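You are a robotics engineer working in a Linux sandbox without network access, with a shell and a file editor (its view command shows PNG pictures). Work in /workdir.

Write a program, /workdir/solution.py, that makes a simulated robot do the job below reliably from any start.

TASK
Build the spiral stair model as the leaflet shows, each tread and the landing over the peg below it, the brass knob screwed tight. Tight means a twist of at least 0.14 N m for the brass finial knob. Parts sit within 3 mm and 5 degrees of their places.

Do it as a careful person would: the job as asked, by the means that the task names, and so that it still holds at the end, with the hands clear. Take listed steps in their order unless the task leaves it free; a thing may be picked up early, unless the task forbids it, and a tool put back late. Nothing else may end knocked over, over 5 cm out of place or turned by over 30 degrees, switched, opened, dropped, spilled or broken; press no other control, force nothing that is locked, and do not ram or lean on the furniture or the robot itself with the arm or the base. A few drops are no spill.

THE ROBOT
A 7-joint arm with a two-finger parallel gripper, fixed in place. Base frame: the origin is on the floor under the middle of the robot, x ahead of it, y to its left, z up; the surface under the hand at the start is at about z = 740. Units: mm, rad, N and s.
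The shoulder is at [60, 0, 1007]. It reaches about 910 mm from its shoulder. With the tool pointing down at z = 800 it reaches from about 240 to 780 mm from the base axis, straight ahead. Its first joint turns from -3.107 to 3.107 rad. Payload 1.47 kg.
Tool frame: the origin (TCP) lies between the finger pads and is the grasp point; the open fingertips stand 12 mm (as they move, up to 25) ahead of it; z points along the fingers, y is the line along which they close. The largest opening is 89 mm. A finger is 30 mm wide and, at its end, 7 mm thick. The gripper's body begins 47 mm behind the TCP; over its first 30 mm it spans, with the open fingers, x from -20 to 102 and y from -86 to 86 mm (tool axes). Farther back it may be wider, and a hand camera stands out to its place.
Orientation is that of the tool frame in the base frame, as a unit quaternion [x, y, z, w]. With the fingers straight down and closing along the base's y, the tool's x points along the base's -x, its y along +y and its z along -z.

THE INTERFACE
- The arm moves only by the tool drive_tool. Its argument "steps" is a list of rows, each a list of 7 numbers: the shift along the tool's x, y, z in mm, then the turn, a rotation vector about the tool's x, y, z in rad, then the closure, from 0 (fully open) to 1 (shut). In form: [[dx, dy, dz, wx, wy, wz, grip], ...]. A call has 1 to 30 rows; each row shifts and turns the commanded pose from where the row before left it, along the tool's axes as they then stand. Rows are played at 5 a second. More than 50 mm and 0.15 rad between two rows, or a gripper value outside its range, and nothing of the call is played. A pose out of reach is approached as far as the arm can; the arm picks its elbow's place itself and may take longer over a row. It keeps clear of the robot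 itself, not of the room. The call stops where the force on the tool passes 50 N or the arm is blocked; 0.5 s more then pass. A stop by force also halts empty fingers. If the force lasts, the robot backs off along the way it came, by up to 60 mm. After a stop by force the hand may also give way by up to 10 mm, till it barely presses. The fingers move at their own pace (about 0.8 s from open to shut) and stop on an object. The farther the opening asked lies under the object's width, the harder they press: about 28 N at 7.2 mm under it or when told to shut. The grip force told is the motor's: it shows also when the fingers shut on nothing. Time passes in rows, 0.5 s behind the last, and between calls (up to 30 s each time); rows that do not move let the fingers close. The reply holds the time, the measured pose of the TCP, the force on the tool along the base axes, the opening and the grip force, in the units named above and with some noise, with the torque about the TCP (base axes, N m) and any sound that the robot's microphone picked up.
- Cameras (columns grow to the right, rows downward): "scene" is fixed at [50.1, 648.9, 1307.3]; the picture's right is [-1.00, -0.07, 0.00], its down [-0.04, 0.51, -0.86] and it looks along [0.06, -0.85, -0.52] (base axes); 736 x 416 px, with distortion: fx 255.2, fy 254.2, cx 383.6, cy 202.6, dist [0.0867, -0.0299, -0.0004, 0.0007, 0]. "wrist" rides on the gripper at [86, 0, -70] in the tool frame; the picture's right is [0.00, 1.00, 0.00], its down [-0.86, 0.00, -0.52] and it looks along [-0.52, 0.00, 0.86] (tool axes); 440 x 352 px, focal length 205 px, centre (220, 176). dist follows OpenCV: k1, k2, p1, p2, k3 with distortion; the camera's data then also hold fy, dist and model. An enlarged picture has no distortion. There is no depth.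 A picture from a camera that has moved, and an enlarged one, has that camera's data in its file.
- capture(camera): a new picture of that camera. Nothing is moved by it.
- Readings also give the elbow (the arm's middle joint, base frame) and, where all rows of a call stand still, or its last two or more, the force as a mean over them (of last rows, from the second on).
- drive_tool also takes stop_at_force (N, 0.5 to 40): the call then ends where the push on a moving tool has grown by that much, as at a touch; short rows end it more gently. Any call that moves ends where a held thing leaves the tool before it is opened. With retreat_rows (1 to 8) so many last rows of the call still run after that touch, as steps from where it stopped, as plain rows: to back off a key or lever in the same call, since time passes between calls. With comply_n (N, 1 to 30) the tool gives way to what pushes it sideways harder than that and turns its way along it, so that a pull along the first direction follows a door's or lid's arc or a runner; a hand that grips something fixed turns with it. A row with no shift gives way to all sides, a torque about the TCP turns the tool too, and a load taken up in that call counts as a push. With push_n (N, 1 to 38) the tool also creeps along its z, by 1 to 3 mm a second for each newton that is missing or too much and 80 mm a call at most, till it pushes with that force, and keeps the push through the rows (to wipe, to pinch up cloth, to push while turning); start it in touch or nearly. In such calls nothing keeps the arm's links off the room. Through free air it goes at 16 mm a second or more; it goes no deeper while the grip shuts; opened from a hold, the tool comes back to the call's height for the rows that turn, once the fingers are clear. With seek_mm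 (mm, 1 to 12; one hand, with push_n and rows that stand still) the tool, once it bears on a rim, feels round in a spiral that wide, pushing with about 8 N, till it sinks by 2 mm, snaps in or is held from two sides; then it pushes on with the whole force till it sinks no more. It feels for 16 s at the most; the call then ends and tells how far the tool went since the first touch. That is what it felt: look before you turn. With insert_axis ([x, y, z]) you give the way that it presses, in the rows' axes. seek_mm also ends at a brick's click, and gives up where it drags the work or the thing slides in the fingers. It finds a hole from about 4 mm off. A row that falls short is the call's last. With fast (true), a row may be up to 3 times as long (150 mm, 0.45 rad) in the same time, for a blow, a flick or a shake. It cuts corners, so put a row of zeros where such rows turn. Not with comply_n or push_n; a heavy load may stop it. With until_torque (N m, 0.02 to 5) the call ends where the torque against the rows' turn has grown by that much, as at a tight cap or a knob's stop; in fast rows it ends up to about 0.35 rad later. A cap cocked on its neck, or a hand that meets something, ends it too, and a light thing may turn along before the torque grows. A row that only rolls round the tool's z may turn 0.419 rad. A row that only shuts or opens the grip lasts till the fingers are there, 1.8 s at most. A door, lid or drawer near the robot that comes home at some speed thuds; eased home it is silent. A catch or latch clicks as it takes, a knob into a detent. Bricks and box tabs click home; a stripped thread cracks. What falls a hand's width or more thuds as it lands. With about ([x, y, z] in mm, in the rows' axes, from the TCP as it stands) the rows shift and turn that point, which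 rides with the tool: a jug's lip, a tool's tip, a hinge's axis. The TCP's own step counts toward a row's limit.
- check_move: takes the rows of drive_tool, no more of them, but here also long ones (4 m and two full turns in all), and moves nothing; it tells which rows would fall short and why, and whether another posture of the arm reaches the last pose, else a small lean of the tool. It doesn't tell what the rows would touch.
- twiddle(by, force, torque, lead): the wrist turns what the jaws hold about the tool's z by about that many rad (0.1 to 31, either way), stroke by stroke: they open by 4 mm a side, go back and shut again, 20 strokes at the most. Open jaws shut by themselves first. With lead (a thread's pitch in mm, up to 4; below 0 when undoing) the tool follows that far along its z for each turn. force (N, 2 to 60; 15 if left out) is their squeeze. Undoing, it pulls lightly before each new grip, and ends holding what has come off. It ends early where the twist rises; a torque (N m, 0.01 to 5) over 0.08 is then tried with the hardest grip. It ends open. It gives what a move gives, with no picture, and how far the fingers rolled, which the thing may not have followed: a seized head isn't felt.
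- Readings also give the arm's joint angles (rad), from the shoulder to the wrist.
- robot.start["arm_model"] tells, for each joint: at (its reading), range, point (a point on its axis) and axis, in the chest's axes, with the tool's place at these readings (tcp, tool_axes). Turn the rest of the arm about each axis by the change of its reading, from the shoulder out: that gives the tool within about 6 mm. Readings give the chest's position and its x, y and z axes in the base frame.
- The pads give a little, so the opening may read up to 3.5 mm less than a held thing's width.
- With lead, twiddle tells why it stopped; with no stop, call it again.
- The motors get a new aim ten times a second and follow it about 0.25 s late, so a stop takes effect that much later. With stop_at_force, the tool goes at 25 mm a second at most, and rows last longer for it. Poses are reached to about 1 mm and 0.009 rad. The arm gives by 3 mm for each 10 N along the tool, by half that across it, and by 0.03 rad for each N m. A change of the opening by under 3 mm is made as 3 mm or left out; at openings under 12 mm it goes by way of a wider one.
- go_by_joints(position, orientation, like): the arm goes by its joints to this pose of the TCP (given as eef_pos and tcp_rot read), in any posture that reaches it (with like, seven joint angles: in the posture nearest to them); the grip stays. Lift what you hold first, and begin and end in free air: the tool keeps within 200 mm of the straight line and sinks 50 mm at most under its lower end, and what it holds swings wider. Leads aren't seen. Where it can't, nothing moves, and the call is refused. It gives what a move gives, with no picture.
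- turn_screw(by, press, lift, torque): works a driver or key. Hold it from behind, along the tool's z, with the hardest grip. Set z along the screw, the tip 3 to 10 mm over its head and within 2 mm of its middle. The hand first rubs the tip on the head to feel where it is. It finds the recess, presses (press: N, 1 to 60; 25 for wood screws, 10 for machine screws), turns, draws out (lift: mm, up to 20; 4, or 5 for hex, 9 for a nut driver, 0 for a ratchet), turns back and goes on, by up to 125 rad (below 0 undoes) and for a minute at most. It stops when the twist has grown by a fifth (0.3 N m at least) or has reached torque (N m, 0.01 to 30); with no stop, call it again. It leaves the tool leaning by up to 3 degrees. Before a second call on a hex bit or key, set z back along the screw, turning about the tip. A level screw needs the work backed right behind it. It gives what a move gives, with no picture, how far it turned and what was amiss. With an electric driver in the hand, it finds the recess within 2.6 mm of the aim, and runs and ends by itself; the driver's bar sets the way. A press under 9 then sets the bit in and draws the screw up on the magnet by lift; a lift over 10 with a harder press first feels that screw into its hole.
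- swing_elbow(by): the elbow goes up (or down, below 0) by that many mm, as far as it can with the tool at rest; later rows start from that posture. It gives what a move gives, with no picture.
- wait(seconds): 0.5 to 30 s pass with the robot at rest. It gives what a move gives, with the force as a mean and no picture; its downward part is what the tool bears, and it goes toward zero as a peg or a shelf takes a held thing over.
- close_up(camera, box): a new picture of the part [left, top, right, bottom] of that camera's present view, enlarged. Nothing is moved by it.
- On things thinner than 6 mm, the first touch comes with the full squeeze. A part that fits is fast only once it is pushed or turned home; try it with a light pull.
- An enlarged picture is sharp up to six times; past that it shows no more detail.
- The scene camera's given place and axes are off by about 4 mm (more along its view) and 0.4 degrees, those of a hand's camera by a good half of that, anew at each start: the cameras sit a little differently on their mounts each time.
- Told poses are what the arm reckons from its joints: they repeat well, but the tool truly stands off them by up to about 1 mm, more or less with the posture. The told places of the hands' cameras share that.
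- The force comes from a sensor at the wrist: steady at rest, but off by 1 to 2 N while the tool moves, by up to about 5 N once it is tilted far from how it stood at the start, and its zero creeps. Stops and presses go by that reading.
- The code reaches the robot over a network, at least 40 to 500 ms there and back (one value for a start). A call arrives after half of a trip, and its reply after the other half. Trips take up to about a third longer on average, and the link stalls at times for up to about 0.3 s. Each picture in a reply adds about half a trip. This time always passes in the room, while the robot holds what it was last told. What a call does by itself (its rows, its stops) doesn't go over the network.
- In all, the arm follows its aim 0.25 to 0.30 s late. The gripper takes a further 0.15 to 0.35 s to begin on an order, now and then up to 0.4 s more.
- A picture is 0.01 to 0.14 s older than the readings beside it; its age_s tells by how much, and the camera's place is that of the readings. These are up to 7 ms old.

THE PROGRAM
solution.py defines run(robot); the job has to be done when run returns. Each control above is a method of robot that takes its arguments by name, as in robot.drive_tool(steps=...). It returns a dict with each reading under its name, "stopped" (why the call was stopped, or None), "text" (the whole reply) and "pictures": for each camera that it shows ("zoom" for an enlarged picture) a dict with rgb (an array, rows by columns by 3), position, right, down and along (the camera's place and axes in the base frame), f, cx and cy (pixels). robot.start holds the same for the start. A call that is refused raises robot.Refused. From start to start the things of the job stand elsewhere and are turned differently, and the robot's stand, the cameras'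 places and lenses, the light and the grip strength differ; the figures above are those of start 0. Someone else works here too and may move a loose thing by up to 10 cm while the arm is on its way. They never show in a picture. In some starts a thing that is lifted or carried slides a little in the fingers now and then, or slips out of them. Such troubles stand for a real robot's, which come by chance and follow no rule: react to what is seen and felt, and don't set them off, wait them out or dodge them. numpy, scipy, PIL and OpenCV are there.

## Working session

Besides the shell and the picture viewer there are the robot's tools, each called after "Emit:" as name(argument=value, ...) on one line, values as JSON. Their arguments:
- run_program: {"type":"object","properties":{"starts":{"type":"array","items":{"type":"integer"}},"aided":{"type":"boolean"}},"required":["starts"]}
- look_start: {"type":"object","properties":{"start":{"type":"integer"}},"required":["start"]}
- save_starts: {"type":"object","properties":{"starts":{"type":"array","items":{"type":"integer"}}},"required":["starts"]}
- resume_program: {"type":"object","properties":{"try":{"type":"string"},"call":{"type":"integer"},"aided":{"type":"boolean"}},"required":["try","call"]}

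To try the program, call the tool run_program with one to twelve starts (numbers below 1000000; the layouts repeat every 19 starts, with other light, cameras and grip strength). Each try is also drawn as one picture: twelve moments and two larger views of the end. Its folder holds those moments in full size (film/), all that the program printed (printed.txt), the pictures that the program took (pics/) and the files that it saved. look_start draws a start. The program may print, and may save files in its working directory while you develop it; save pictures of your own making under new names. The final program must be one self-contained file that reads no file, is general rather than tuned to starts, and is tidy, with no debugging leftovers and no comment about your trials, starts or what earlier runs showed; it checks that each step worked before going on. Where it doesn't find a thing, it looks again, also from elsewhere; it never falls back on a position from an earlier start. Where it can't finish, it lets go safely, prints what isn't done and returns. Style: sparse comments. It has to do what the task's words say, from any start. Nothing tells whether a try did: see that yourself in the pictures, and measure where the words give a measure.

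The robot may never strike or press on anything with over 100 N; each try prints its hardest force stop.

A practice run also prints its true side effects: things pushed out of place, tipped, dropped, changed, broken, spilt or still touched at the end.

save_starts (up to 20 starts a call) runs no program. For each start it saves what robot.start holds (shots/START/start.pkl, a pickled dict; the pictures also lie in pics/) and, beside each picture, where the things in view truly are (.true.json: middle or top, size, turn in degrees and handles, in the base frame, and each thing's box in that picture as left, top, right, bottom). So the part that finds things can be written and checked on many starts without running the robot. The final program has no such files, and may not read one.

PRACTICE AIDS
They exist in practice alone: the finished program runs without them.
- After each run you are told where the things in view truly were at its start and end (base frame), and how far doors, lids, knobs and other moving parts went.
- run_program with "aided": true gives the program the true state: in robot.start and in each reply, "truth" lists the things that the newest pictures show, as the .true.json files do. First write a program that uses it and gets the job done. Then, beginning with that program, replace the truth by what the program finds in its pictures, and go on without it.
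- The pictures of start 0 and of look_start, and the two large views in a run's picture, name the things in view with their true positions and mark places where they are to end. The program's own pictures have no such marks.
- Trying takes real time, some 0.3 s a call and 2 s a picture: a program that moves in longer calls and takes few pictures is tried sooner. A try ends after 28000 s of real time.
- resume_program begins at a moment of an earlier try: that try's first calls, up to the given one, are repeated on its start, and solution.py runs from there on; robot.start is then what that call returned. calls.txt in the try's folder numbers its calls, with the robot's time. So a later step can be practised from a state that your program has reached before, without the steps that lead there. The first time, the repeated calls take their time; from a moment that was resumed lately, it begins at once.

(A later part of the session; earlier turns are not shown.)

```bash
cd /workdir; ls; ls dev dev/src runs | head -100; wc -l dev/src/*; cat dev/build.sh; cat dev/src/00_head.py dev/src/10_kin.py dev/src/15_frames.py dev/src/20_parts.py dev/src/25_body.py
```

```text
__pycache__
dev
pics
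runs
shots
solution.py
start0
dev:
base.py
bases.pkl
build.sh
exp1.py
exp2.py
exp3.py
exp4.py
exp5.py
exp6.py
kin.py
lib.py
log.py
m.py
maps.py
mock.py
mockall.sh
mont.py
show.sh
src
t_arm.py
t_c2.py
t_c3.py
t_c4.py
t_c5.py
t_cal.py
t_col.py
t_det.py
t_kin.py
t_plan.py
t_plan2.py
t_sur.py
t_x.py
t_y.py

dev/src:
00_head.py
10_kin.py
15_frames.py
20_parts.py
25_body.py
30_vision.py
40_plan.py
50_arm.py
60_job.py

runs:
002_start1
003_start2
004_start2
005_start2
006_start2
007_start5
008_start5
009_start5
010_start5
011_start5
012_start0
012_start1
012_start10
012_start11
012_start12
012_start2
012_start3
012_start4
012_start6
012_start7
012_start8
012_start9
013_start13
013_start14
013_start15
013_start16
013_start17
013_start18
014_start9
015_start9
016_start9
017_start9
018_start9
019_start9
020_start9
021_start0
021_start3
021_start9
022_start0
022_start2
022_start3
   15 dev/src/00_head.py
   67 dev/src/10_kin.py
   51 dev/src/15_frames.py
  115 dev/src/20_parts.py
   59 dev/src/25_body.py
  308 dev/src/30_vision.py
  324 dev/src/40_plan.py
   54 dev/src/50_arm.py
  423 dev/src/60_job.py
 1416 total
#!/bin/bash
# usage: build.sh [extra dev file ...]
cd /workdir; cat dev/src/*.py "$@" > solution.py; python -m py_compile solution.py && wc -l solution.py
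"""Builds the spiral stair model: twelve treads, the landing, the sleeve and the knob."""
import itertools
from types import SimpleNamespace

import cv2
import numpy as np
from scipy.sparse.csgraph import dijkstra
from scipy.spatial import cKDTree
from scipy.spatial.transform import Rotation


class Trouble(Exception):
    """A step did not work out."""


SHOULDER = np.array([60.0, 0.0, 1007.0])
UPPER, UPPER_OFF, FORE, FORE_OFF, WRIST_OFF, HAND = 293.0, 52.5, 342.5, 77.5, 76.0, 246.8
Q_MIN = np.array([-3.054, -2.024, -3.054, -0.052, -3.054, -1.658, -3.054])
Q_MAX = np.array([3.054, 2.059, 3.054, 3.159, 3.054, 3.106, 3.054])


def dot(a, b):
    return (a * b).sum(-1)


def unit(a):
    return a / np.maximum(np.linalg.norm(a, axis=-1, keepdims=True), 1e-9)


def spin(v, axis, angle):
    """Turns v about an axis that is square to it."""
    return v * np.cos(angle)[..., None] + np.cross(axis, v) * np.sin(angle)[..., None]


def angle_about(a, b, axis):
    return np.arctan2(dot(np.cross(a, b), axis), dot(a, b))


def forward(q):
    """Frames (origin, axes) of the forearm, the wrist link and the tool."""
    q = np.moveaxis(np.asarray(q, float), -1, 0)
    up = np.array([0.0, 0.0, 1.0])
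    a2 = spin(np.array([0.0, 1.0, 0.0]), up, q[0])
    a3 = spin(up, a2, q[1])
    a4 = spin(a2, a3, q[2])
    elbow = SHOULDER + UPPER * a3 + UPPER_OFF * np.cross(a4, a3)
    a5 = spin(a3, a4, q[3])
    wrist = elbow + FORE * a5 - FORE_OFF * np.cross(a4, a5)
    a6 = spin(a4, a5, q[4])
    z = spin(a5, a6, q[5])
    out = np.cross(z, a6)
    x = spin(out, z, q[6])
    return ((wrist, np.stack([np.cross(a6, a5), a6, a5], -1)),
            (wrist, np.stack([-out, a6, z], -1)),
            (wrist + WRIST_OFF * out + HAND * z, np.stack([x, np.cross(z, x), z], -1)))


def inverse(p, R, q7):
    """All postures for a tool pose, four for each angle of the last joint; NaN where there is none."""
    q7 = np.asarray(q7, float)[:, None, None]
    sign6, sign2 = np.array([1.0, -1.0])[:, None], np.array([1.0, -1.0])
    z = R[:, 2]
    out = spin(R[:, 0], z, -q7)
    a6 = np.cross(out, z)
    wrist = p - HAND * z - WRIST_OFF * out
    d = np.linalg.norm(wrist - SHOULDER, axis=-1)
    line = unit(wrist - SHOULDER)
    l1, l2 = np.hypot(UPPER, UPPER_OFF), np.hypot(FORE, FORE_OFF)
    with np.errstate(invalid='ignore'):
        at_wrist = np.arccos((d * d + l2 * l2 - l1 * l1) / (2 * d * l2)) + np.arctan2(FORE_OFF, FORE)
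        at_shoulder = np.arccos((d * d + l1 * l1 - l2 * l2) / (2 * d * l1)) + np.arctan2(UPPER_OFF, UPPER)
        a, b = dot(out, line), dot(z, line)
        q6 = np.arctan2(a, b) + sign6 * np.arccos(np.cos(at_wrist) / np.hypot(a, b))
    q6 = (q6 + np.pi) % (2 * np.pi) - np.pi
    a5 = spin(z, a6, -q6)
    a4 = unit(np.cross(line, a5))
    a3 = spin(line, a4, -at_shoulder)
    q1 = np.arctan2(sign2 * a3[..., 1], sign2 * a3[..., 0])
    q2 = sign2 * np.arccos(np.clip(a3[..., 2], -1, 1))
    q3 = angle_about(np.stack([-np.sin(q1), np.cos(q1), 0 * q1], -1), a4, a3)
    q = np.broadcast_arrays(q1, q2, q3, at_wrist + at_shoulder, angle_about(a4, a6, a5), q6, q7)
    return np.stack(q, -1).reshape(-1, 7)


def frame(p=(0, 0, 0), R=np.eye(3)):
    T = np.eye(4)
    T[:3, :3], T[:3, 3] = R, p
    return T


def turn(axis, angle):
    return frame(R=Rotation.from_euler(axis, angle).as_matrix())


def flat(x, y, z, yaw):
    return frame((x, y, z)) @ turn('z', yaw)


def twist(v):
    return frame(v[:3], Rotation.from_rotvec(v[3:]).as_matrix())


def apply(T, P):
    return np.asarray(P, float) @ T[:3, :3].T + T[:3, 3]


def inv(T):
    return frame(-T[:3, :3].T @ T[:3, 3], T[:3, :3].T)


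def shifted(T, by):
    return frame(by) @ T


def yaw_of(T):
    return np.arctan2(T[1, 0], T[0, 0])


def tilt_of(T):
    return np.arccos(np.clip(T[2, 2], -1, 1))


def wrap(a):
    return (a + np.pi) % (2 * np.pi) - np.pi


def rotvec(T):
    return Rotation.from_matrix(T[:3, :3]).as_rotvec()


def hand_at(p, yaw, lean=0.0):
    """Tool pose with the camera on the side of yaw, and the wrist leaning to that side."""
    return flat(*p, yaw) @ turn('y', lean) @ turn('x', np.pi)


# ---- The kit (mm). A part's frame lies at the bottom of its post hole, with x along the part.

TABLE = 740.0
BASE_RADIUS, BASE_HEIGHT = 78.0, 14.0
POST_RADIUS, POST_HEIGHT = 4.0, 233.0
HOLE_RADIUS, PEG_HEIGHT = 4.5, 7.0
STEP_ANGLE = np.radians(24)
PEG = 34 * np.array([np.cos(STEP_ANGLE / 2), np.sin(STEP_ANGLE / 2)])
THREAD_PITCH, TIGHT = 1.25, 0.14
MARK = np.array([[16.0, -14], [74, -14], [74, 14], [16, 14]])
STRIP = np.array([[42, -11.5], [77, -11.5], [77, -8.5], [42, -8.5]])


def ring(radius, n):
    a = np.arange(n) * 2 * np.pi / n
    return radius * np.stack([np.cos(a), np.sin(a)], 1)


def at_height(xy, z):
    return np.column_stack([xy, np.full(len(xy), float(z))])


def polygon_edges(corners, z, dark_outside=True, spacing=2.0):
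    """Edge samples as rows of point, tangent and the direction to the darker side."""
    rows = []
    for a, b in zip(corners, np.roll(corners, -1, 0)):
        n = max(1, round(np.linalg.norm(b - a) / spacing))
        t = unit(b - a)
        d = np.array([t[1], -t[0]]) * (1 if dark_outside else -1)
        rows += [[*(a + (b - a) * (k + 0.5) / n), z, *t, 0, *d, 0] for k in range(n)]
    return np.array(rows)


def circle_edges(centre, radius, z, dark_outside=True, n=20):
    out = at_height(ring(1, n), 0)
    return np.hstack([[*centre, z] + radius * out, np.cross([0, 0, 1], out), out if dark_outside else -out])


def outline_edges(view, T, vertices, dark_outside):
    """Edge samples along the silhouette of a convex body."""
    uv = view.project(apply(T, vertices)).astype(np.float32)
    hull = vertices[cv2.convexHull(uv, returnPoints=False)[:, 0]]
    rows = []
    for a, b in zip(hull, np.roll(hull, -1, 0)):
        n = max(1, round(np.linalg.norm(b - a) / 1.5))
        rows += [[*(a + (b - a) * (k + 0.5) / n), *unit(b - a)] for k in range(n)]
    rows = np.array(rows)
    out = unit(rows[:, :3] - vertices.mean(0))
    return np.hstack([rows, out if dark_outside else -out])


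def slab_points(outline, height):
    """Points on the top and round the sides of a prism."""
    rim = polygon_edges(outline, height, spacing=4)[:, :2]
    low, high = outline.min(0), outline.max(0)
    grid = itertools.product(np.arange(low[0] + 4, high[0], 7), np.arange(low[1] + 4, high[1], 7))
    inner = [p for p in grid if cv2.pointPolygonTest(outline.astype(np.float32), p, False) > 0]
    return np.vstack([at_height(np.vstack([outline, rim, inner]), height), at_height(rim, height / 3)])


class Kind:
    def __init__(self, name, outline, height, colour, width):
        self.name, self.outline, self.height, self.colour, self.width = name, outline, height, colour, width
        self.vertices = np.vstack([at_height(outline, 0), at_height(outline, height)])
        self.points = slab_points(outline, height)
        self.middle = (self.vertices.min(0) + self.vertices.max(0)) / 2
        self.half = np.ptp(self.vertices, axis=0) / 2
        self.round = self.half[0] < 20
        self.openings = (width + 16, width + 7)
        self.grip_height = 8.0 if height > 25 else 2.2


class Slab(Kind):
    def __init__(self, name, outline, colour, width, pegged):
        super().__init__(name, outline, 15.0, colour, width)
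        self.top = np.vstack([polygon_edges(outline, 15), circle_edges((0, 0), HOLE_RADIUS, 15, False),
                              circle_edges(PEG * [1, -1], 3.1, 15, False, 16)])
        if pegged:
            self.top = np.vstack([self.top, polygon_edges(STRIP, 15, False, 1.5)])
            self.points = np.vstack([self.points, at_height(PEG + ring(2.5, 4), 15 + PEG_HEIGHT)])

    def edges(self, view, T):
        return [(self.top, view.red)]


class Sleeve(Kind):
    def edges(self, view, T):
        rim = circle_edges((0, 0), 10, self.height, n=32)
        near = rim[rim[:, 6:] @ apply(inv(T), view.eye) > 30]
        hole = circle_edges((0, 0), HOLE_RADIUS, self.height, False)
        return [(outline_edges(view, T, self.vertices, False), view.green), (np.vstack([hole, near]), 2 * view.red)]


class Knob(Kind):
    def edges(self, view, T):
        body = np.vstack([at_height(self.outline, 0), at_height(self.outline, 15), at_height(ring(11.8, 32), 19), [0, 0, 21]])
        return [(outline_edges(view, T, body, True), view.gold)]


POST_TIP = np.vstack([at_height(ring(radius, 24), POST_HEIGHT - down) for radius, down in ((3, 0), (4, 1.5), (4, 12))])
NOSE = ring(14, 16)[4:13]
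TREAD = Slab('tread', np.vstack([[80, -14], [80, 14], NOSE]), 'wood', 28, True)
LANDING = Slab('landing', np.vstack([[80, -14], [80, 40], [22, 40], NOSE[1:]]), 'white', 54, False)
SLEEVE = Sleeve('sleeve', ring(10, 32), 28.0, 'black', 20)
KNOB = Knob('knob', ring(13.3, 32), 21.0, 'brass', 26)
ORDER = [TREAD] * 12 + [LANDING, SLEEVE, KNOB]


class Part:
    def __init__(self, kind, pose):
        self.kind, self.pose = kind, pose
        self.middle = apply(pose, kind.middle)
        self.points = apply(pose, kind.points)


# ---- The robot's shape, as rounded boxes: rows of centre, half size and rounding.

OPEN = 89.0
CAMERA = frame((85.75, 0, -70.95), np.array([[0, 1, 0], [-0.8558, 0, -0.5173], [-0.5173, 0, 0.8558]]).T)


def fingertip(opening):
    """How far the fingertips stand ahead of the TCP."""
    return np.sqrt(50 ** 2 - (opening / 2 - 11) ** 2) - 24.8


def box(x, y, z):
    spans = np.array([x, y, z], float)
    return [*spans.mean(1), *np.abs(spans[:, 1] - spans[:, 0]) / 2, 0]


def balls(a, b, n):
    return [[*s[:3], 0, 0, 0, s[3]] for s in np.linspace(a, b, n)]


def finger_boxes(opening):
    y, t = opening / 2, fingertip(opening)
    side = [((-15, 15), (y, y + 7), (t - 15, t)), ((-16, 16), (y, y + 14), (t - 45, t - 15)),
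            ((-14, 14), (y, y + 22), (t - 55, t - 32)), ((-12, 12), (y + 5, y + 37), (t - 75, t - 47)),
            ((-10, 10), (y + 10, min(y + 52, 87)), (t - 100, t - 62))]
    return np.array([box(xs, s * np.array(ys), zs) for xs, ys, zs in side for s in (1, -1)])


HAND_BOXES = np.array([box((-27, 29), (-52, 52), (-85, -45)), box((-36, 37), (-50, 50), (-150, -85)),
                       box((-30, 30), (-58, 58), (-176, -150)), box((-58, -25), (-20, 20), (-120, -79)),
                       box((72, 113), (-17, 17), (-102, -55)), box((35, 85), (-7, 7), (-126, -85))])
FOREARM_BOXES = np.array(balls((0, -25, 0, 42), (0, -58, 0, 44), 2) + balls((0, -66, -35, 40), (0, -68, -100, 38), 3)
                         + balls((0, -55, -135, 40), (0, -10, -185, 44), 3) + balls((0, 0, -215, 46), (0, 0, -340, 55), 5)
                         + balls((0, -22, -40, 37), (0, -8, -150, 38), 5))
WRIST_BOXES = np.array(balls((0, 5, 0, 42), (-76, 0, 0, 45), 4) + balls((-76, 0, 25, 42), (-76, 0, 85, 39), 4)
                       + [[-40, 0, 28, 0, 0, 0, 36]])


def box_corners(b):
    return b[:3] + b[3:6] * np.array(list(itertools.product((-1, 1), repeat=3)))


def gap(origins, axes, boxes, obstacles, far=30.0):
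    """Distance, at each pose, from the boxes to the table and the obstacles (rows of point and radius)."""
    up = axes[:, 2]
    bottoms = origins[:, 2:] + up @ boxes[:, :3].T - np.abs(up) @ boxes[:, 3:6].T - boxes[:, 6]
    least = np.minimum(bottoms.min(1) - TABLE, far)
    size = boxes[:, 3:6] + boxes[:, 6:] + far + 20
    low, high = (boxes[:, :3] - size).min(0), (boxes[:, :3] + size).max(0)
    centres, extents = origins + axes @ ((low + high) / 2), np.abs(axes) @ ((high - low) / 2)
    near = obstacles[((obstacles[:, :3] > (centres - extents).min(0)) & (obstacles[:, :3] < (centres + extents).max(0))).all(1)]
    local = (near[:, :3] - origins[:, None]) @ axes
    pose, point = np.nonzero(((local > low) & (local < high)).all(-1))
    out = np.abs(local[pose, point].astype(np.float32)[:, None] - boxes[:, :3].astype(np.float32)) - boxes[:, 3:6].astype(np.float32)
    distance = np.sqrt(dot(np.maximum(out, 0), out)) + np.minimum(out.max(-1), 0) - boxes[:, 6]
    np.minimum.at(least, pose, distance.min(1) - near[point, 3])
    return least
```

```bash
cd /workdir; cat dev/src/30_vision.py
```

```text
# ---- Seeing


def table_tint(pic):
    """Red against blue of the table top, from a picture that is mostly of it."""
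    L = np.log(pic['rgb'][:200].astype(np.float32) + 6)
    tint = L[..., 0] - L[..., 2]
    return float(np.median(tint[tint < np.percentile(tint, 15) + 0.12]))


def true_tool(told, mount):
    outward = unit((told[:3, 3] - SHOULDER) * [1, 1, 0])
    tilt = mount[6] * outward + mount[7] * np.array([-outward[1], outward[0], 0])
    return frame(told[:3, 3], Rotation.from_rotvec(tilt).as_matrix() @ told[:3, :3])


class View:
    """A picture with its camera. The mount error is a twist of the camera and two tilts of the wrist."""

    def __init__(self, pic, mount, tint):
        self.f, self.centre = pic['f'], np.array([pic['cx'], pic['cy']]) - 0.5
        self.told = frame(pic['position'], np.stack([pic['right'], pic['down'], pic['along']], 1)) @ inv(CAMERA)
        self.set_mount(mount)
        rgb = pic['rgb'].astype(np.float32)
        self.shape = rgb.shape[:2]
        self.free = np.ones(self.shape, np.uint8)
        L = np.log(cv2.GaussianBlur(rgb, (0, 0), 0.7) + 6)
        table = np.abs(L[..., 0] - L[..., 2] - tint) < 0.12
        ref = np.median(L[table], 0) if table.mean() > 0.02 else 4.6 + np.array([tint / 2, 0, -tint / 2])
        L -= ref.astype(np.float32)
        self.tones = np.dstack([L[..., 0] - L[..., 2], L[..., 0] - L[..., 1], L[..., 1]])
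        level = cv2.GaussianBlur(rgb, (0, 0), 0.5) / np.exp(ref).astype(np.float32)
        self.red, self.green = level[..., 0], level[..., 1]
        self.gold = level[..., 0] + level[..., 1] - 2 * level[..., 2]
        self.yellow = 2 * (L[..., 1] - L[..., 2])

    def set_mount(self, mount):
        self.tool = true_tool(self.told, mount)
        self.pose = self.tool @ CAMERA @ twist(mount[:6])
        self.eye = self.pose[:3, 3]

    def project(self, P):
        c = (P - self.eye) @ self.pose[:3, :3]
        return self.centre + self.f * c[..., :2] / np.maximum(c[..., 2:], 5.0)

    def on_plane(self, uv, z):
        ray = self.pose[:3, :3] @ [*(np.asarray(uv) - self.centre) / self.f, 1]
        return self.eye + ray * (z - self.eye[2]) / min(ray[2], -1e-3)

    def inside(self, uv, border=2):
        return (uv > border).all(-1) & (uv < np.array(self.shape[::-1]) - 1 - border).all(-1)

    def sample(self, image, uv):
        uv = np.clip(uv, -9, 9999).astype(np.float32)
        return cv2.remap(image, uv[..., 0], uv[..., 1], cv2.INTER_LINEAR, borderMode=cv2.BORDER_REPLICATE)

    def hide(self, P):
        """Marks the picture of a convex body as not to be searched."""
        if ((P - self.eye) @ self.pose[:3, 2]).min() > 5:
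            cv2.fillConvexPoly(self.free, cv2.convexHull(np.round(self.project(P)).astype(np.int32)), 0)

    def sees(self, P):
        uv = self.project(P)
        flat_uv = uv.reshape(-1, 2).round().astype(int).clip(0, np.array(self.shape[::-1]) - 1)
        return self.inside(uv) & (self.free[flat_uv[:, 1], flat_uv[:, 0]] > 0).reshape(uv.shape[:-1])

    def colours(self, P):
        """Masks of the colour classes at a grid of points."""
        warm, reddish, light = np.moveaxis(self.sample(self.tones, self.project(P)), -1, 0)
        seen = self.sees(P)
        brassy = reddish < 0.37 * warm
        masks = dict(table=(np.abs(warm) < 0.2) & (light > -0.7), wood=(warm > 0.75) & ~brassy & (light > -0.45),
                     white=(warm > 0.25) & (warm < 0.7) & (light > 0.2), brass=(warm > 0.6) & brassy,
                     black=(warm < 0.62) & (light < np.where(warm > 0.22, -0.15, -0.65)))
        return {'seen': seen, **{name: mask & seen for name, mask in masks.items()}}


def match_edges(view, T, edges, image, reach):
    """Looks across each edge, up to reach mm, for the place where the image falls the most."""
    P, along, dark = apply(T, edges[:, :3]), edges[:, 3:6] @ T[:3, :3].T, edges[:, 6:] @ T[:3, :3].T
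    uv = view.project(P)
    t = unit(view.project(P + 0.2 * along) - uv)
    n = np.stack([t[:, 1], -t[:, 0]], 1)
    n *= np.sign(dot(n, view.project(P + 0.2 * dark) - uv))[:, None]
    scale = view.f / np.median(np.linalg.norm(P - view.eye, axis=1))
    width = max(reach * scale, 1.5)
    s = np.arange(-np.ceil(width) - 2, np.ceil(width) + 2.1, 0.5)
    line = uv[:, None] + s[None, :, None] * n[:, None]
    profile = sum(view.sample(image, line + k * t[:, None]) for k in (-1, 0, 1)) / 3
    fall = profile[:, :-4] + profile[:, 1:-3] - profile[:, 3:-1] - profile[:, 4:]
    s = s[2:-2]
    peak = (fall[:, 1:-1] >= fall[:, :-2]) & (fall[:, 1:-1] > fall[:, 2:])
    merit = np.where(peak, np.minimum(fall[:, 1:-1], 0.8) * np.exp(-0.5 * (s[1:-1] / width) ** 2), 0)
    k, i = merit.argmax(1) + 1, np.arange(len(P))
    a, b, c = fall[i, k - 1], fall[i, k], fall[i, k + 1]
    offset = s[k] + 0.25 * np.clip((a - c) / np.minimum(a - 2 * b + c, -1e-6), -1, 1)
    found = uv + offset[:, None] * n
    seen = view.sees(P)
    weight = np.clip((b - 0.1) / 0.2, 0, 1) * (merit.max(1) > 0) * seen * view.inside(found)
    return dict(points=edges[:, :3], normal=n, found=found, weight=weight, seen=seen,
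                spread=np.full(len(P), max(width / 3, 0.5)), scale=scale)


def misses(view, T, match):
    return dot(view.project(apply(T, match['points'])) - match['found'], match['normal'])


def solve(errors, matches, x, prior, rounds=3):
    """Robust Gauss-Newton on errors(x), with x drawn to zero by its prior spread."""
    weight, spread = (np.concatenate([m[key] for m in matches]) for key in ('weight', 'spread'))
    for _ in range(rounds):
        r = errors(x)
        J = np.stack([(errors(x + 1e-4 * e) - r) / 1e-4 for e in np.eye(len(x))], 1)
        w = 0.3 * weight / (spread ** 2 + r ** 2)
        x = x - np.linalg.solve(J.T @ (J * w[:, None]) + np.diag(prior ** -2.0), J.T @ (w * r) + x / prior ** 2)
    return x


def agreement(errors, matches):
    """Share of the edge samples in view that lie on an edge of the picture."""
    weight, seen = (np.concatenate([m[key] for m in matches]) for key in ('weight', 'seen'))
    near = np.abs(errors) < np.concatenate([np.full(len(m['seen']), 0.6 + 0.25 * m['scale']) for m in matches])
    return float((np.minimum(2 * weight, 1) * near).sum() / max(seen.sum(), 0.6 * len(seen)))


LYING = np.array([8, 8, 1e-3, 1e-5, 1e-5, 0.2])
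HELD = np.array([2, 1, 2, 0.02, 0.06, 0.02])
PIVOTED = np.array([1e-3, 1e-3, 1e-3, 1e-5, 0.1, 1e-5])
LOOSE = np.array([5, 5, 5, 0.15, 0.15, 0.15])


def fit_pose(view, kind, T, prior, reaches=(5, 3, 1.5, 0.8, 0.5), about=None):
    """Moves a part's model from pose T onto its edges in the picture."""
    pivot = frame(kind.middle if about is None else about)
    prior = np.append(prior, 0.2)

    def pose(x):
        return T @ pivot @ twist(x[:6]) @ inv(pivot)

    def errors(x):
        now = pose(x)
        return np.concatenate([misses(view, now, m) for m in matches]) + x[6]

    x = np.zeros(7)
    for reach in reaches:
        matches = [match_edges(view, pose(x), edges, image, reach) for edges, image in kind.edges(view, pose(x))]
        x = solve(errors, matches, x, prior, 2)
    return pose(x), agreement(errors(x), matches)


class Grid:
    """A map of the table at 2 mm a cell; rows run along x."""
    CELL = 2.0

    def __init__(self, x, y):
        self.corner = np.array([x[0], y[0]], float)
        self.xy = np.stack(np.meshgrid(np.arange(*x, self.CELL), np.arange(*y, self.CELL), indexing='ij'), -1)

    def at(self, z):
        return np.dstack([self.xy, np.full(self.xy.shape[:2], z)])

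    def place(self, row, column):
        return self.corner + self.CELL * np.array([row, column])

    def cells(self, xy):
        index = np.round((np.asarray(xy)[..., :2] - self.corner) / self.CELL).astype(int)
        return tuple(np.moveaxis(index.clip(0, np.array(self.xy.shape[:2]) - 1), -1, 0))


def disc(diameter):
    n = int(diameter / Grid.CELL) | 1
    return cv2.getStructuringElement(cv2.MORPH_ELLIPSE, (n, n))


def correlate(image, kernel):
    return cv2.filter2D(image.astype(np.float32), -1, kernel.astype(np.float32) / kernel.sum(), borderType=cv2.BORDER_CONSTANT)


def stencil(kind, yaw, size=33):
    xy = apply(turn('z', yaw), at_height(kind.outline, 0) - kind.middle)[:, 1::-1] / Grid.CELL + size
    return cv2.fillPoly(np.zeros((2 * size + 1,) * 2, np.uint8), [np.round(xy * 16).astype(np.int32)], 1, shift=4)


def blobs(mask, least_area):
    n, labels, stats, centres = cv2.connectedComponentsWithStats(mask.astype(np.uint8))
    return [(labels == i, stats[i], centres[i]) for i in range(1, n) if stats[i, 4] * Grid.CELL ** 2 >= least_area]


def on_table(blob, colours, least=0.4):
    """Whether table top shows round a blob."""
    blob = blob.astype(np.uint8)
    around = (cv2.dilate(blob, disc(56)) > cv2.dilate(blob, disc(16))) & colours['seen']
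    return (colours['table'] & around).sum() >= least * max(around.sum(), 1)


def guess_slabs(view, grid, kind):
    colours = view.colours(grid.at(TABLE + kind.height))
    area = cv2.contourArea(kind.outline.astype(np.float32))
    mask = cv2.morphologyEx(colours[kind.colour].astype(np.uint8), cv2.MORPH_CLOSE, disc(10))
    yaws = np.radians(np.arange(0, 180 if kind is TREAD else 360, 7.5))
    stencils = [stencil(kind, yaw) for yaw in yaws]
    for blob, (left, top, w, h, size), _ in blobs(mask, 0.3 * area):
        if size * Grid.CELL ** 2 > 6 * area or not on_table(blob, colours, 0.25):
            continue
        top, left = max(top - 12, 0), max(left - 12, 0)
        window = np.s_[top:top + h + 24, left:left + w + 24]
        evidence = np.where(colours['seen'][window], 1.5 * mask[window] - 0.5, 0.5)
        scores = np.stack([correlate(evidence, s) for s in stencils])
        while scores.max() > 0.62:
            k, row, column = np.unravel_index(scores.argmax(), scores.shape)
            middle = flat(*grid.place(top + row, left + column), TABLE, yaws[k])
            yield [middle @ turn('z', flip) @ frame(-kind.middle * [1, 1, 0]) for flip in ((0, np.pi) if kind is TREAD else (0,))]
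            taken = np.zeros(evidence.shape, np.uint8)
            taken[row, column] = 1
            evidence[cv2.dilate(taken, stencils[k][::-1, ::-1]) > 0] = -0.5
            scores = np.stack([correlate(evidence, s) for s in stencils])


def guess_rounds(view, grid, kind):
    colours = view.colours(grid.at(TABLE + kind.height / 2))
    mask = cv2.morphologyEx(colours[kind.colour].astype(np.uint8), cv2.MORPH_CLOSE, disc(6))
    for blob, stats, centre in blobs(cv2.morphologyEx(mask, cv2.MORPH_OPEN, disc(12)), 170):
        if stats[4] * Grid.CELL ** 2 < 2000 and on_table(blob, colours):
            yield [flat(*grid.place(*centre[::-1]), TABLE, 0)]


def find_parts(view, grid):
    found = []
    for kind in (TREAD, LANDING, SLEEVE, KNOB):
        for guesses in (guess_rounds if kind.round else guess_slabs)(view, grid, kind):
            pose, quality = max((fit_pose(view, kind, T, LYING) for T in guesses), key=lambda fit: fit[1])
            if quality > (0.4 if kind.round else 0.55):
                found.append((Part(kind, frame(pose[:3, 3]) if kind.round else pose), quality))
    return found


def support(view, part):
    return fit_pose(view, part.kind, part.pose, LYING / 5, (1.5, 0.8))[1]


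def is_gone(view, part):
    colours = view.colours(part.points[None])
    return colours['table'].sum() > max(0.6 * colours['seen'].sum(), 0.25 * len(part.points))


def find_base(views, grid):
    """Rough pose of the base: on its top, at the post, with x along the white mark."""
    colours = [view.colours(grid.at(TABLE + BASE_HEIGHT)) for view in views]
    seen = np.maximum(sum(c['seen'].astype(float) for c in colours), 1)
    dark, table = (sum(c[name].astype(float) for c in colours) / seen for name in ('black', 'table'))
    inner = np.pad(disc(2 * BASE_RADIUS), 12)
    outer = disc(2 * BASE_RADIUS + 48) - inner
    score = correlate(dark, inner) * np.minimum(correlate(table, outer), 0.5)
    if score.max() < 0.25:
        return None
    centre = grid.place(*np.unravel_index(score.argmax(), score.shape))
    inside = np.array([(x, y, 0) for x in range(20, 72, 4) for y in range(-12, 13, 4)], float)

    def brightness(yaw):
        P = apply(flat(*centre, TABLE + BASE_HEIGHT, yaw), inside)[None]
        return sum((np.clip(view.sample(view.green, view.project(P)), 0, 1.2) * view.sees(P)).sum() for view in views) / \
            max(sum(view.sees(P).sum() for view in views), 1)

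    return flat(*centre, TABLE + BASE_HEIGHT, max(np.radians(np.arange(0, 360, 2)), key=brightness))


def find_open_table(views, grid):
    """The cells of the table top that are in sight, with the small things on it filled in."""
    covered = ~np.any([view.colours(grid.at(TABLE))['table'] for view in views], 0)
    _, labels = cv2.connectedComponents(cv2.morphologyEx(covered.astype(np.uint8), cv2.MORPH_OPEN, disc(50)))
    border = np.concatenate([labels[0], labels[-1], labels[:, 0], labels[:, -1]])
    return ~np.isin(labels, border[border > 0])


def base_edges(view, T):
    eye = apply(inv(T), view.eye)
    rim = circle_edges((0, 0), BASE_RADIUS, 0, False, 120)
    far_rim = rim[rim[:, 6:] @ eye > -BASE_RADIUS + 10]
    tangents = np.arctan2(eye[1], eye[0]) + np.arccos(POST_RADIUS / max(np.hypot(*eye[:2]), 5)) * np.array([1, -1])
    post = np.array([[POST_RADIUS * np.cos(a), POST_RADIUS * np.sin(a), z, 0, 0, 1, np.cos(a), np.sin(a), 0]
                     for a in tangents for z in np.arange(POST_HEIGHT - 110, POST_HEIGHT - 14, 2.0)])
    tip = outline_edges(view, T, POST_TIP, True)
    tip = tip[tip[:, 2] > POST_HEIGHT - 6]
    return [(polygon_edges(MARK, 0), view.red), (far_rim, view.green), (np.vstack([post, tip]), view.yellow)]


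def fit_base(views, base, mount_spread, reaches):
    """Pose of the base and error of the camera's mount, from pictures taken all round the post."""
    def pose(x):
        return shifted(base, x[8:11]) @ turn('z', x[11])

    def errors(x):
        for view in views:
            view.set_mount(x[:8])
        now = pose(x)
        return np.concatenate([misses(m['view'], now, m) + x[12 + m['set']] for m in matches])

    x = np.zeros(15)
    prior = np.array([*mount_spread, 10, 10, 0.15, 0.1, 0.3, 0.3, 1.0])
    for reach in reaches:
        matches = [dict(match_edges(view, pose(x), edges, image, reach), view=view, set=k)
                   for view in views for k, (edges, image) in enumerate(base_edges(view, pose(x)))]
        for m in matches:
            m['spread'] = np.maximum(m['spread'], 0.3 * m['scale'])
        x = solve(errors, matches, x, prior)
    return pose(x), x[:8], agreement(errors(x), matches)
```

```bash
cd /workdir; cat dev/src/40_plan.py dev/src/50_arm.py
```

```text
# ---- Planning

Q_LOW = np.array([-2.3, -1.3, -1.7, 0.6, -2.3, 0.1, -2.99])
Q_HIGH = np.array([2.3, 1.9, 1.7, 2.95, 2.3, 2.9, 2.99])
HOVER, OVER_POST = 60, 22
NO_NODE = -9999
LEVERS = np.array([800, 800, 450, 600, 300, 300, 120])


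def usable(Q, slack=0.0):
    return Q[((Q > Q_LOW - slack) & (Q < Q_HIGH + slack)).all(1)]


def awkwardness(Q):
    return Q[:, 2] ** 2 + 0.1 * Q[:, 4] ** 2 + 0.1 * Q[:, 0] ** 2 + 10 * np.maximum(np.abs(Q[:, 6]) - 2.75, 0) ** 2


def postures(T):
    return usable(inverse(T[:3, 3], T[:3, :3], np.arange(Q_LOW[6], Q_HIGH[6], 0.025)))


def tool_pose(q):
    return frame(*forward(q)[2])


def follow(q, poses, slack=0.0):
    """The postures that take the tool through the poses with the least motion, or None."""
    path = [q]
    for T in poses:
        for _ in range(6):
            P, R = forward(q + np.vstack([np.zeros(7), 1e-5 * np.eye(7)]))[2]
            errors = np.hstack([T[:3, 3] - P, 150 * np.cross(R, T[:3, :3], axis=-2).sum(-1)])
            if np.abs(errors[0]).max() < 0.3:
                break
            J = (errors[0] - errors[1:]).T / 1e-5
            q = q + J.T @ np.linalg.solve(J @ J.T, errors[0])
        else:
            return None
        path.append(q)
    return np.array(path) if len(usable(np.array(path), slack)) == len(path) else None


def padded(points, radius):
    return np.column_stack([points, np.full(len(points), float(radius))])


class Space:
    """The room as the robot has to mind it, for one opening of the fingers and one load."""

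    def __init__(self, obstacles, opening, held=None):
        self.obstacles, self.held = obstacles, held
        self.hand = np.vstack([HAND_BOXES, finger_boxes(opening)])

    def hand_gap(self, origins, axes):
        least = gap(origins, axes, self.hand, self.obstacles)
        if self.held:
            load = np.array([[0, 0, 0, *self.held.kind.half, 0]])
            least = np.minimum(least, gap(origins + axes @ self.held.middle, axes @ self.held.pose[:3, :3], load, self.obstacles))
        return least

    def arm_gap(self, Q):
        fore, wrist, _ = forward(Q)
        return np.minimum(gap(*fore, FOREARM_BOXES, self.obstacles),
                          gap(*wrist, WRIST_BOXES, self.obstacles))

    def gaps(self, Q):
        return np.minimum(self.arm_gap(Q), self.hand_gap(*forward(Q)[2]))

    def posture(self, poses, margin=8):
        """A posture at the first pose from which the tool can go through the others, or None."""
        poses = np.array(poses)
        Q = postures(poses[-1])
        if not len(Q) or any(self.hand_gap(T[:, :3, 3], T[:, :3, :3]).min() < 0 for T in (poses[-1:], poses[:-1]) if len(T)):
            return None
        room = self.arm_gap(Q)
        Q, room = Q[room > margin], room[room > margin]
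        for q in Q[np.argsort(awkwardness(Q) + 0.03 * (30 - room))][:20:4]:
            path = follow(q, poses[-2::-1])
            if path is not None and self.arm_gap(path).min() > margin:
                return path[-1]
        return None

    def passable(self, q, poses):
        path = follow(q, poses, 0.08)
        return path is not None and self.gaps(path[1:]).min() > -1

    def route(self, start, goal):
        """Postures to pass on a free way from start to goal, or None."""
        ends, chance = np.array([start, goal]), np.random.default_rng(0)
        end_gaps, end_places = self.gaps(ends), forward(ends)[2][0]

        def free(Q, most):
            away = np.linalg.norm(forward(Q)[2][0][:, None] - end_places, axis=-1)
            wanted = np.minimum((end_gaps + most / 160 * away).min(1), most) - 2
            return all((self.gaps(Q[k:k + 8]) > wanted[k:k + 8]).all() for k in range(0, len(Q), 8))

        for count, most in ((0, 24), (25, 24), (25, 15), (50, 9)):
            nodes = np.array([start, goal, *(q for end in ends for q in detours(end, count, chance) if free(q[None], most))])
            lengths = np.linalg.norm(LEVERS * (nodes[:, None] - nodes), axis=-1)
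            costs, checked = lengths + 80, set()
            for _ in range(150):
                way, before = [0], dijkstra(costs, indices=1, return_predecessors=True)[1]
                while way[-1] not in (1, NO_NODE):
                    way.append(before[way[-1]])
                if way[-1] == NO_NODE:
                    break
                for i, j in sorted(set(zip(way, way[1:])) - checked, key=lambda edge: lengths[edge]):
                    if not free(np.linspace(nodes[i], nodes[j], 3 + int(lengths[i, j] / min(most, 22))), most):
                        costs[i, j] = costs[j, i] = np.inf
                        break
                    checked.add((i, j))
                else:
                    return [q for i, j in zip(way, way[1:]) for q in legs(nodes[i], nodes[j])]
        return None


def detours(q, count, chance):
    """Postures above q: some nearer to the robot, some to the camera's side, and so many more by chance."""
    T = tool_pose(q)
    inward, aside = (unit(v * [1, 1, 0]) for v in (SHOULDER - T[:3, 3], T[:3, 0]))
    rises = sorted({50, max(980 - T[2, 3], 50), max(1075 - T[2, 3], 50)})
    poses = [shifted(T, pull + [0, 0, rise]) for rise in rises for pull in (0 * inward, 80 * inward, 200 * inward, 60 * aside)]
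    poses += [shifted(T, chance.uniform((-160, -160, 0), (120, 160, rises[-1] + 60))) @ twist([0, 0, 0, *chance.normal(0, (0.15, 0.15, 0.5))])
              for _ in range(count)]
    for Q in map(postures, poses):
        if len(Q):
            yield Q[np.argmin(dot(Q - q, Q - q))]


def legs(a, b):
    """Splits a move by the joints so that the tool keeps near a straight line in each part."""
    P = forward(np.linspace(a, b, 9))[2][0]
    off = np.linalg.norm(P - np.linspace(P[0], P[-1], 9), axis=1).max()
    if off < 130 and P[:, 2].min() > min(P[0, 2], P[-1, 2]) - 30:
        return [b]
    return legs(a, (a + b) / 2) + legs((a + b) / 2, b)


def straight(a, b, step, angle_step=0.1):
    """Poses on the straight way from a to b, without a."""
    shift, turning = b[:3, 3] - a[:3, 3], rotvec(inv(a) @ b)
    n = int(max(np.linalg.norm(shift) / step, np.linalg.norm(turning) / angle_step)) + 1
    return [shifted(a, k / n * shift) @ twist([0, 0, 0, *k / n * turning]) for k in range(1, n + 1)]


def raised(T, by):
    return shifted(T, (0, 0, by))


def down_to(T, height):
    return [raised(T, height), *straight(raised(T, height), T, 12)]


def grasp(kind, along, facing, lean):
    """Tool pose in a part's frame, with the pads' lower corners just above the part's bottom."""
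    corner = 15 * np.cos(lean) * np.clip(lean / 0.8, -1, 1)
    tips = frame((0, 0, kind.grip_height + 15 * abs(np.sin(lean)))) @ hand_at((-corner, 0, 0), 0, lean)
    place = turn('z', facing) @ frame((along, 0, 0)) if kind.round else flat(along, kind.middle[1], 0, facing)
    return place @ tips @ frame((0, 0, -fingertip(kind.width)))


def fitting_grasps(kind):
    """Grasps in which a part can go onto the post: the hand has to stay beside it, the camera outside."""
    if kind.round:
        return [grasp(kind, 0, facing, 0) for facing in np.radians(np.arange(0, 360, 20))]
    return [grasp(kind, 68, 0, lean) for lean in np.radians([8, 5, 12, 16])]


def moving_grasps(kind):
    leans = np.radians([0, -15, 15, -28, -38, -47])
    if kind.round:
        return [grasp(kind, along, facing, lean) for lean in leans for along in (0, -7, 7)
                for facing in np.radians(np.arange(0, 360, 20))]
    return [grasp(kind, along, facing, lean) for lean in leans
            for along in ((33, 50, 16, 66, 4) if kind is TREAD else (48, 34, 64)) for facing in (0, np.pi)]


def pressing_poses(kind):
    """Tool poses in a part's frame with the shut fingertips on its top."""
    spots = [(x, kind.middle[1] * (x > 20), kind.height) for x in ((58, 14, 70) if kind is TREAD else (48, 66, 14))]
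    return [hand_at(spot, facing, lean) @ frame((-15 * np.sign(lean), 0, -fingertip(0)))
            for lean in np.radians([0, -20, -35, -45, -52]) for spot in spots for facing in np.radians(np.arange(0, 360, 30))]


BASE_POINTS = np.vstack([
    padded(np.vstack([at_height(ring(r, int(1.5 * r)), 0) for r in np.arange(BASE_RADIUS, 10, -9)]), 1.5),
    padded([(r * np.cos(a), r * np.sin(a), 8 - BASE_HEIGHT) for side in np.radians([54, 234])
            for r in (82, 88, 94, 100) for a in side + np.arange(-12, 13, 4) / r], 1.5),
    padded([(0, 0, z) for z in np.arange(POST_HEIGHT - 4, 0, -5)], POST_RADIUS + 3)])


class Scene:
    """What is known of the table and the things on it."""

    def __init__(self, camera):
        self.grid = Grid((220, 1000), (-680, 840))
        self.camera = padded(camera + 40 * np.array(list(itertools.product((-1, 0, 1), repeat=3))), 20)
        unknown = itertools.product(range(380, 900, 25), range(-600, 760, 25), [TABLE + 280])
        self.room = np.vstack([self.camera, padded(list(unknown), 5)])
        self.base, self.margin, self.loose, self.built = None, None, [], 0

    def set_open_table(self, mask):
        """Whatever ends the open table may lean over its far side as the leaflet does."""
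        self.margin = Grid.CELL * cv2.distanceTransform(np.pad(mask, 1).astype(np.uint8), cv2.DIST_L2, 3)[1:-1, 1:-1]
        last = np.where(mask.any(0), len(mask) - mask[::-1].argmax(0), 0)
        last = -cv2.dilate(-last[None].astype(np.float32), np.ones((1, 25)))[0]
        feet = [self.grid.place(last[column], column) for column in range(0, len(last), 9)]
        slope = [(x + run, y, TABLE + min(1.75 * run, 270)) for x, y in feet for run in range(0, int(1000 - x), 10)]
        self.room = np.vstack([self.camera, padded(np.reshape(slope, (-1, 3)), 12)])

    def on_open_table(self, points, margin):
        return self.margin[self.grid.cells(points)] > margin

    def seat(self, k):
        """Where the k-th part belongs."""
        return self.base @ flat(0, 0, sum(kind.height for kind in ORDER[:k]), min(k, 12) * STEP_ANGLE)

    def from_post(self, part):
        return np.linalg.norm(part.middle[:2] - self.base[:2, 3])

    def obstacles(self, without=None, built=None, round_stair=1):
        clouds = [self.room] + [padded(part.points, 2) for part in self.loose if part is not without]
        if self.base is not None:
            clouds.append(np.column_stack([apply(self.base, BASE_POINTS[:, :3]), BASE_POINTS[:, 3]]))
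            clouds += [padded(apply(self.seat(k), ORDER[k].points), round_stair) for k in range(built or self.built)]
        return np.vstack(clouds)

    def reach(self, part, grasps, openings, built=None):
        """The first grasp that the arm can come down to, with the opening and the posture above it."""
        obstacles = self.obstacles(built=built, round_stair=9)
        for margin in (16, 7):
            for opening in openings:
                space = Space(obstacles, opening)
                for G in grasps:
                    q = space.posture(down_to(part.pose @ G, HOVER), margin)
                    if q is not None:
                        return G, opening, q
        return None

    def pick_plan(self, part, grasps, built=None):
        return self.reach(part, grasps, part.kind.openings, built)

    def tip_height(self, k):
        return self.base[2, 3] + POST_HEIGHT - self.seat(k)[2, 3]

    def on_post(self, k, height, swivel):
        """The k-th part so high over its seat. It is swivelled at the top and turns back on the way down."""
        share = 1 if ORDER[k].round else np.interp(height, (20, self.tip_height(k) - 18), (0, 1))
        return self.seat(k) @ flat(0, 0, height, share * swivel)

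    def fitting_plan(self, k, G):
        """The swivel and the posture above the post from which the k-th part can be lowered in grasp G."""
        space = Space(self.obstacles(), ORDER[k].width + 8)
        heights = np.linspace(self.tip_height(k) + OVER_POST, 0, 22)
        if ORDER[k].round:
            swivels = np.radians([90, -90, 60, -60, 120, -120, 30, -30, 0]) - yaw_of(self.seat(k))
        else:
            swivels = np.radians([0, 15, -15, 30, -30, 50, -50])
        for margin, swivel in itertools.product((14, 5), swivels):
            q = space.posture([self.on_post(k, h, swivel) @ G for h in heights], margin)
            if q is not None:
                return swivel, q
        return None

    def crowding(self, k):
        """The loose parts that leave the fingers too little room at the k-th seat."""
        T = (self.seat(k) @ fitting_grasps(ORDER[k])[0])[None]
        hand = np.vstack([HAND_BOXES, finger_boxes(ORDER[k].width + 8)])
        return [part for part in self.loose if gap(T[:, :3, 3], T[:, :3, :3], hand, padded(part.points, 2))[0] < 4]

    def parking(self, part, G):
        """Free places within easy reach for a part held in grasp G, the nearest first."""
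        spots = self.grid.at(TABLE)[::12, ::12].reshape(-1, 3)
        radius = np.linalg.norm((spots - SHOULDER)[:, :2], axis=1)
        spots = spots[self.on_open_table(spots, 70) & (radius > 330) & (radius < 640)
                      & (np.linalg.norm(spots[:, :2] - self.base[:2, 3], axis=1) > 180)]
        others = np.vstack([self.room[:, :3], *(other.points for other in self.loose if other is not part)])
        room = cKDTree(others).query(spots)[0] - part.kind.half[0]
        options = [(np.linalg.norm(spot - part.middle) + 60 * abs(yaw) + 10 * max(35 - free, 0), *spot, yaw)
                   for spot, free in zip(spots, room) if free > 20 for yaw in np.radians(np.arange(-135, 181, 45))]
        space = Space(self.obstacles(without=part), part.kind.width + 12)
        for _, x, y, z, yaw in sorted(options)[:400]:
            parked = Part(part.kind, flat(x, y, z, yaw_of(part.pose) + yaw) @ frame(-part.kind.middle * [1, 1, 0]))
            q = space.posture(down_to(parked.pose @ G, HOVER), 16)
            if q is not None and self.pick_plan(parked, fitting_grasps(part.kind)[:6], len(ORDER) - 2):
                yield parked, q

    def drags(self, part):
        """Shifts over the table that bring a part nearer or give the fingers room, the best first."""
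        obstacles = self.obstacles(without=part)
        tree = cKDTree(obstacles[obstacles[:, 2] < TABLE + 30, :2])
        rim = apply(part.pose, polygon_edges(part.kind.outline, 0, spacing=4)[:, :3])

        def room(shift):
            return tree.query((rim + shift)[:, :2])[0].min()

        def cost(shift):
            radius = np.linalg.norm((part.middle + shift - SHOULDER)[:2])
            behind = part.middle + shift - self.base[:3, 3]
            shade = max(120 - abs(np.cross(unit((self.base[:3, 3] - SHOULDER) * [1, 1, 0]), behind)[2]), 0) * (behind[0] > 0)
            return max(radius - 680, 0) + 4 * max(24 - room(shift), 0) + 0.3 * shade + 0.1 * np.linalg.norm(shift)

        options, least_room = [], min(room(0) + 0.5, 7)
        least_margin = min(self.margin[self.grid.cells(rim)].min() - 1, 20)
        for direction in at_height(ring(1, 24), 0):
            for length in range(10, 181, 10):
                shift = length * direction
                if room(shift) < least_room or not self.on_open_table(rim + shift, least_margin).all():
                    break
                options.append(shift)
        return [shift for shift in sorted(options, key=cost) if cost(shift) < cost(np.zeros(3)) - 8]

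    def drag_plan(self, part):
        """The shift, the pressing pose and the posture above it for sliding a part to a better place, or None."""
        space = Space(self.obstacles(without=part), 0)
        poses = (G for G in (raised(T, 4) for T in pressing_poses(part.kind)) if self.reach(part, [G], [0]))
        for shift, G in itertools.product(self.drags(part)[:12], itertools.islice(poses, 25)):
            T = part.pose @ G
            q = space.posture([*down_to(T, HOVER), *straight(T, shifted(T, shift), 15), *down_to(shifted(T, shift), HOVER)[::-1]])
            if q is not None:
                return shift, G, q
        return None


# ---- Moving


class Arm:
    def __init__(self, robot):
        self.robot = robot
        self.read(robot.start)
        self.aim, self.zero, self.opening, self.held = self.pose, self.force, OPEN, None

    def read(self, reply):
        self.q, self.force, self.width = np.array(reply['joint angles']), np.array(reply['wrist_force']), reply['width']
        self.pose = frame(reply['eef_pos'], Rotation.from_quat(reply['tcp_rot']).as_matrix())
        self.stopped = reply['stopped']
        return reply

    def drive(self, poses, **options):
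        """Takes the tool through the poses; False if it was stopped on the way."""
        poses = [T for a, b in zip([self.aim, *poses], poses) for T in straight(a, b, 45, 0.12)]
        for first in range(0, len(poses), 30):
            way = [self.aim, *poses[first:first + 30]]
            moves = [inv(a) @ b for a, b in zip(way, way[1:])]
            rows = [[*map(float, (*m[:3, 3], *rotvec(m), np.clip(1 - self.opening / OPEN, 0, 1)))] for m in moves]
            self.read(self.robot.drive_tool(steps=rows, **options))
            if self.stopped:
                fine = [T for a, b in zip(way, way[1:]) for T in straight(a, b, 0.2, 0.005)]
                self.aim = min(fine, key=lambda T: np.linalg.norm((T - self.pose)[:3] * [50, 50, 50, 1]))
                return False
            self.aim = way[-1]
        return True

    def line(self, T, step=20, **options):
        return self.drive(straight(self.aim, T, step), **options)

    def grip(self, opening):
        if opening != self.opening:
            self.opening = opening
            self.drive([self.aim])

    def rest(self):
        self.read(self.robot.wait(seconds=0.5))

    def settle(self):
        """Rests unloaded: notes the force's zero, and corrects the aim for what stops have made of it."""
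        self.rest()
        self.zero, self.aim = self.force, frame((0.6 * self.aim + 0.4 * self.pose)[:3, 3], self.pose[:3, :3])

    def swing(self, q):
        T = tool_pose(q)
        self.read(self.robot.go_by_joints(position=T[:3, 3].tolist(), like=q.tolist(),
                                          orientation=Rotation.from_matrix(T[:3, :3]).as_quat().tolist()))
        self.aim = self.pose if self.stopped else T
        return not self.stopped
```

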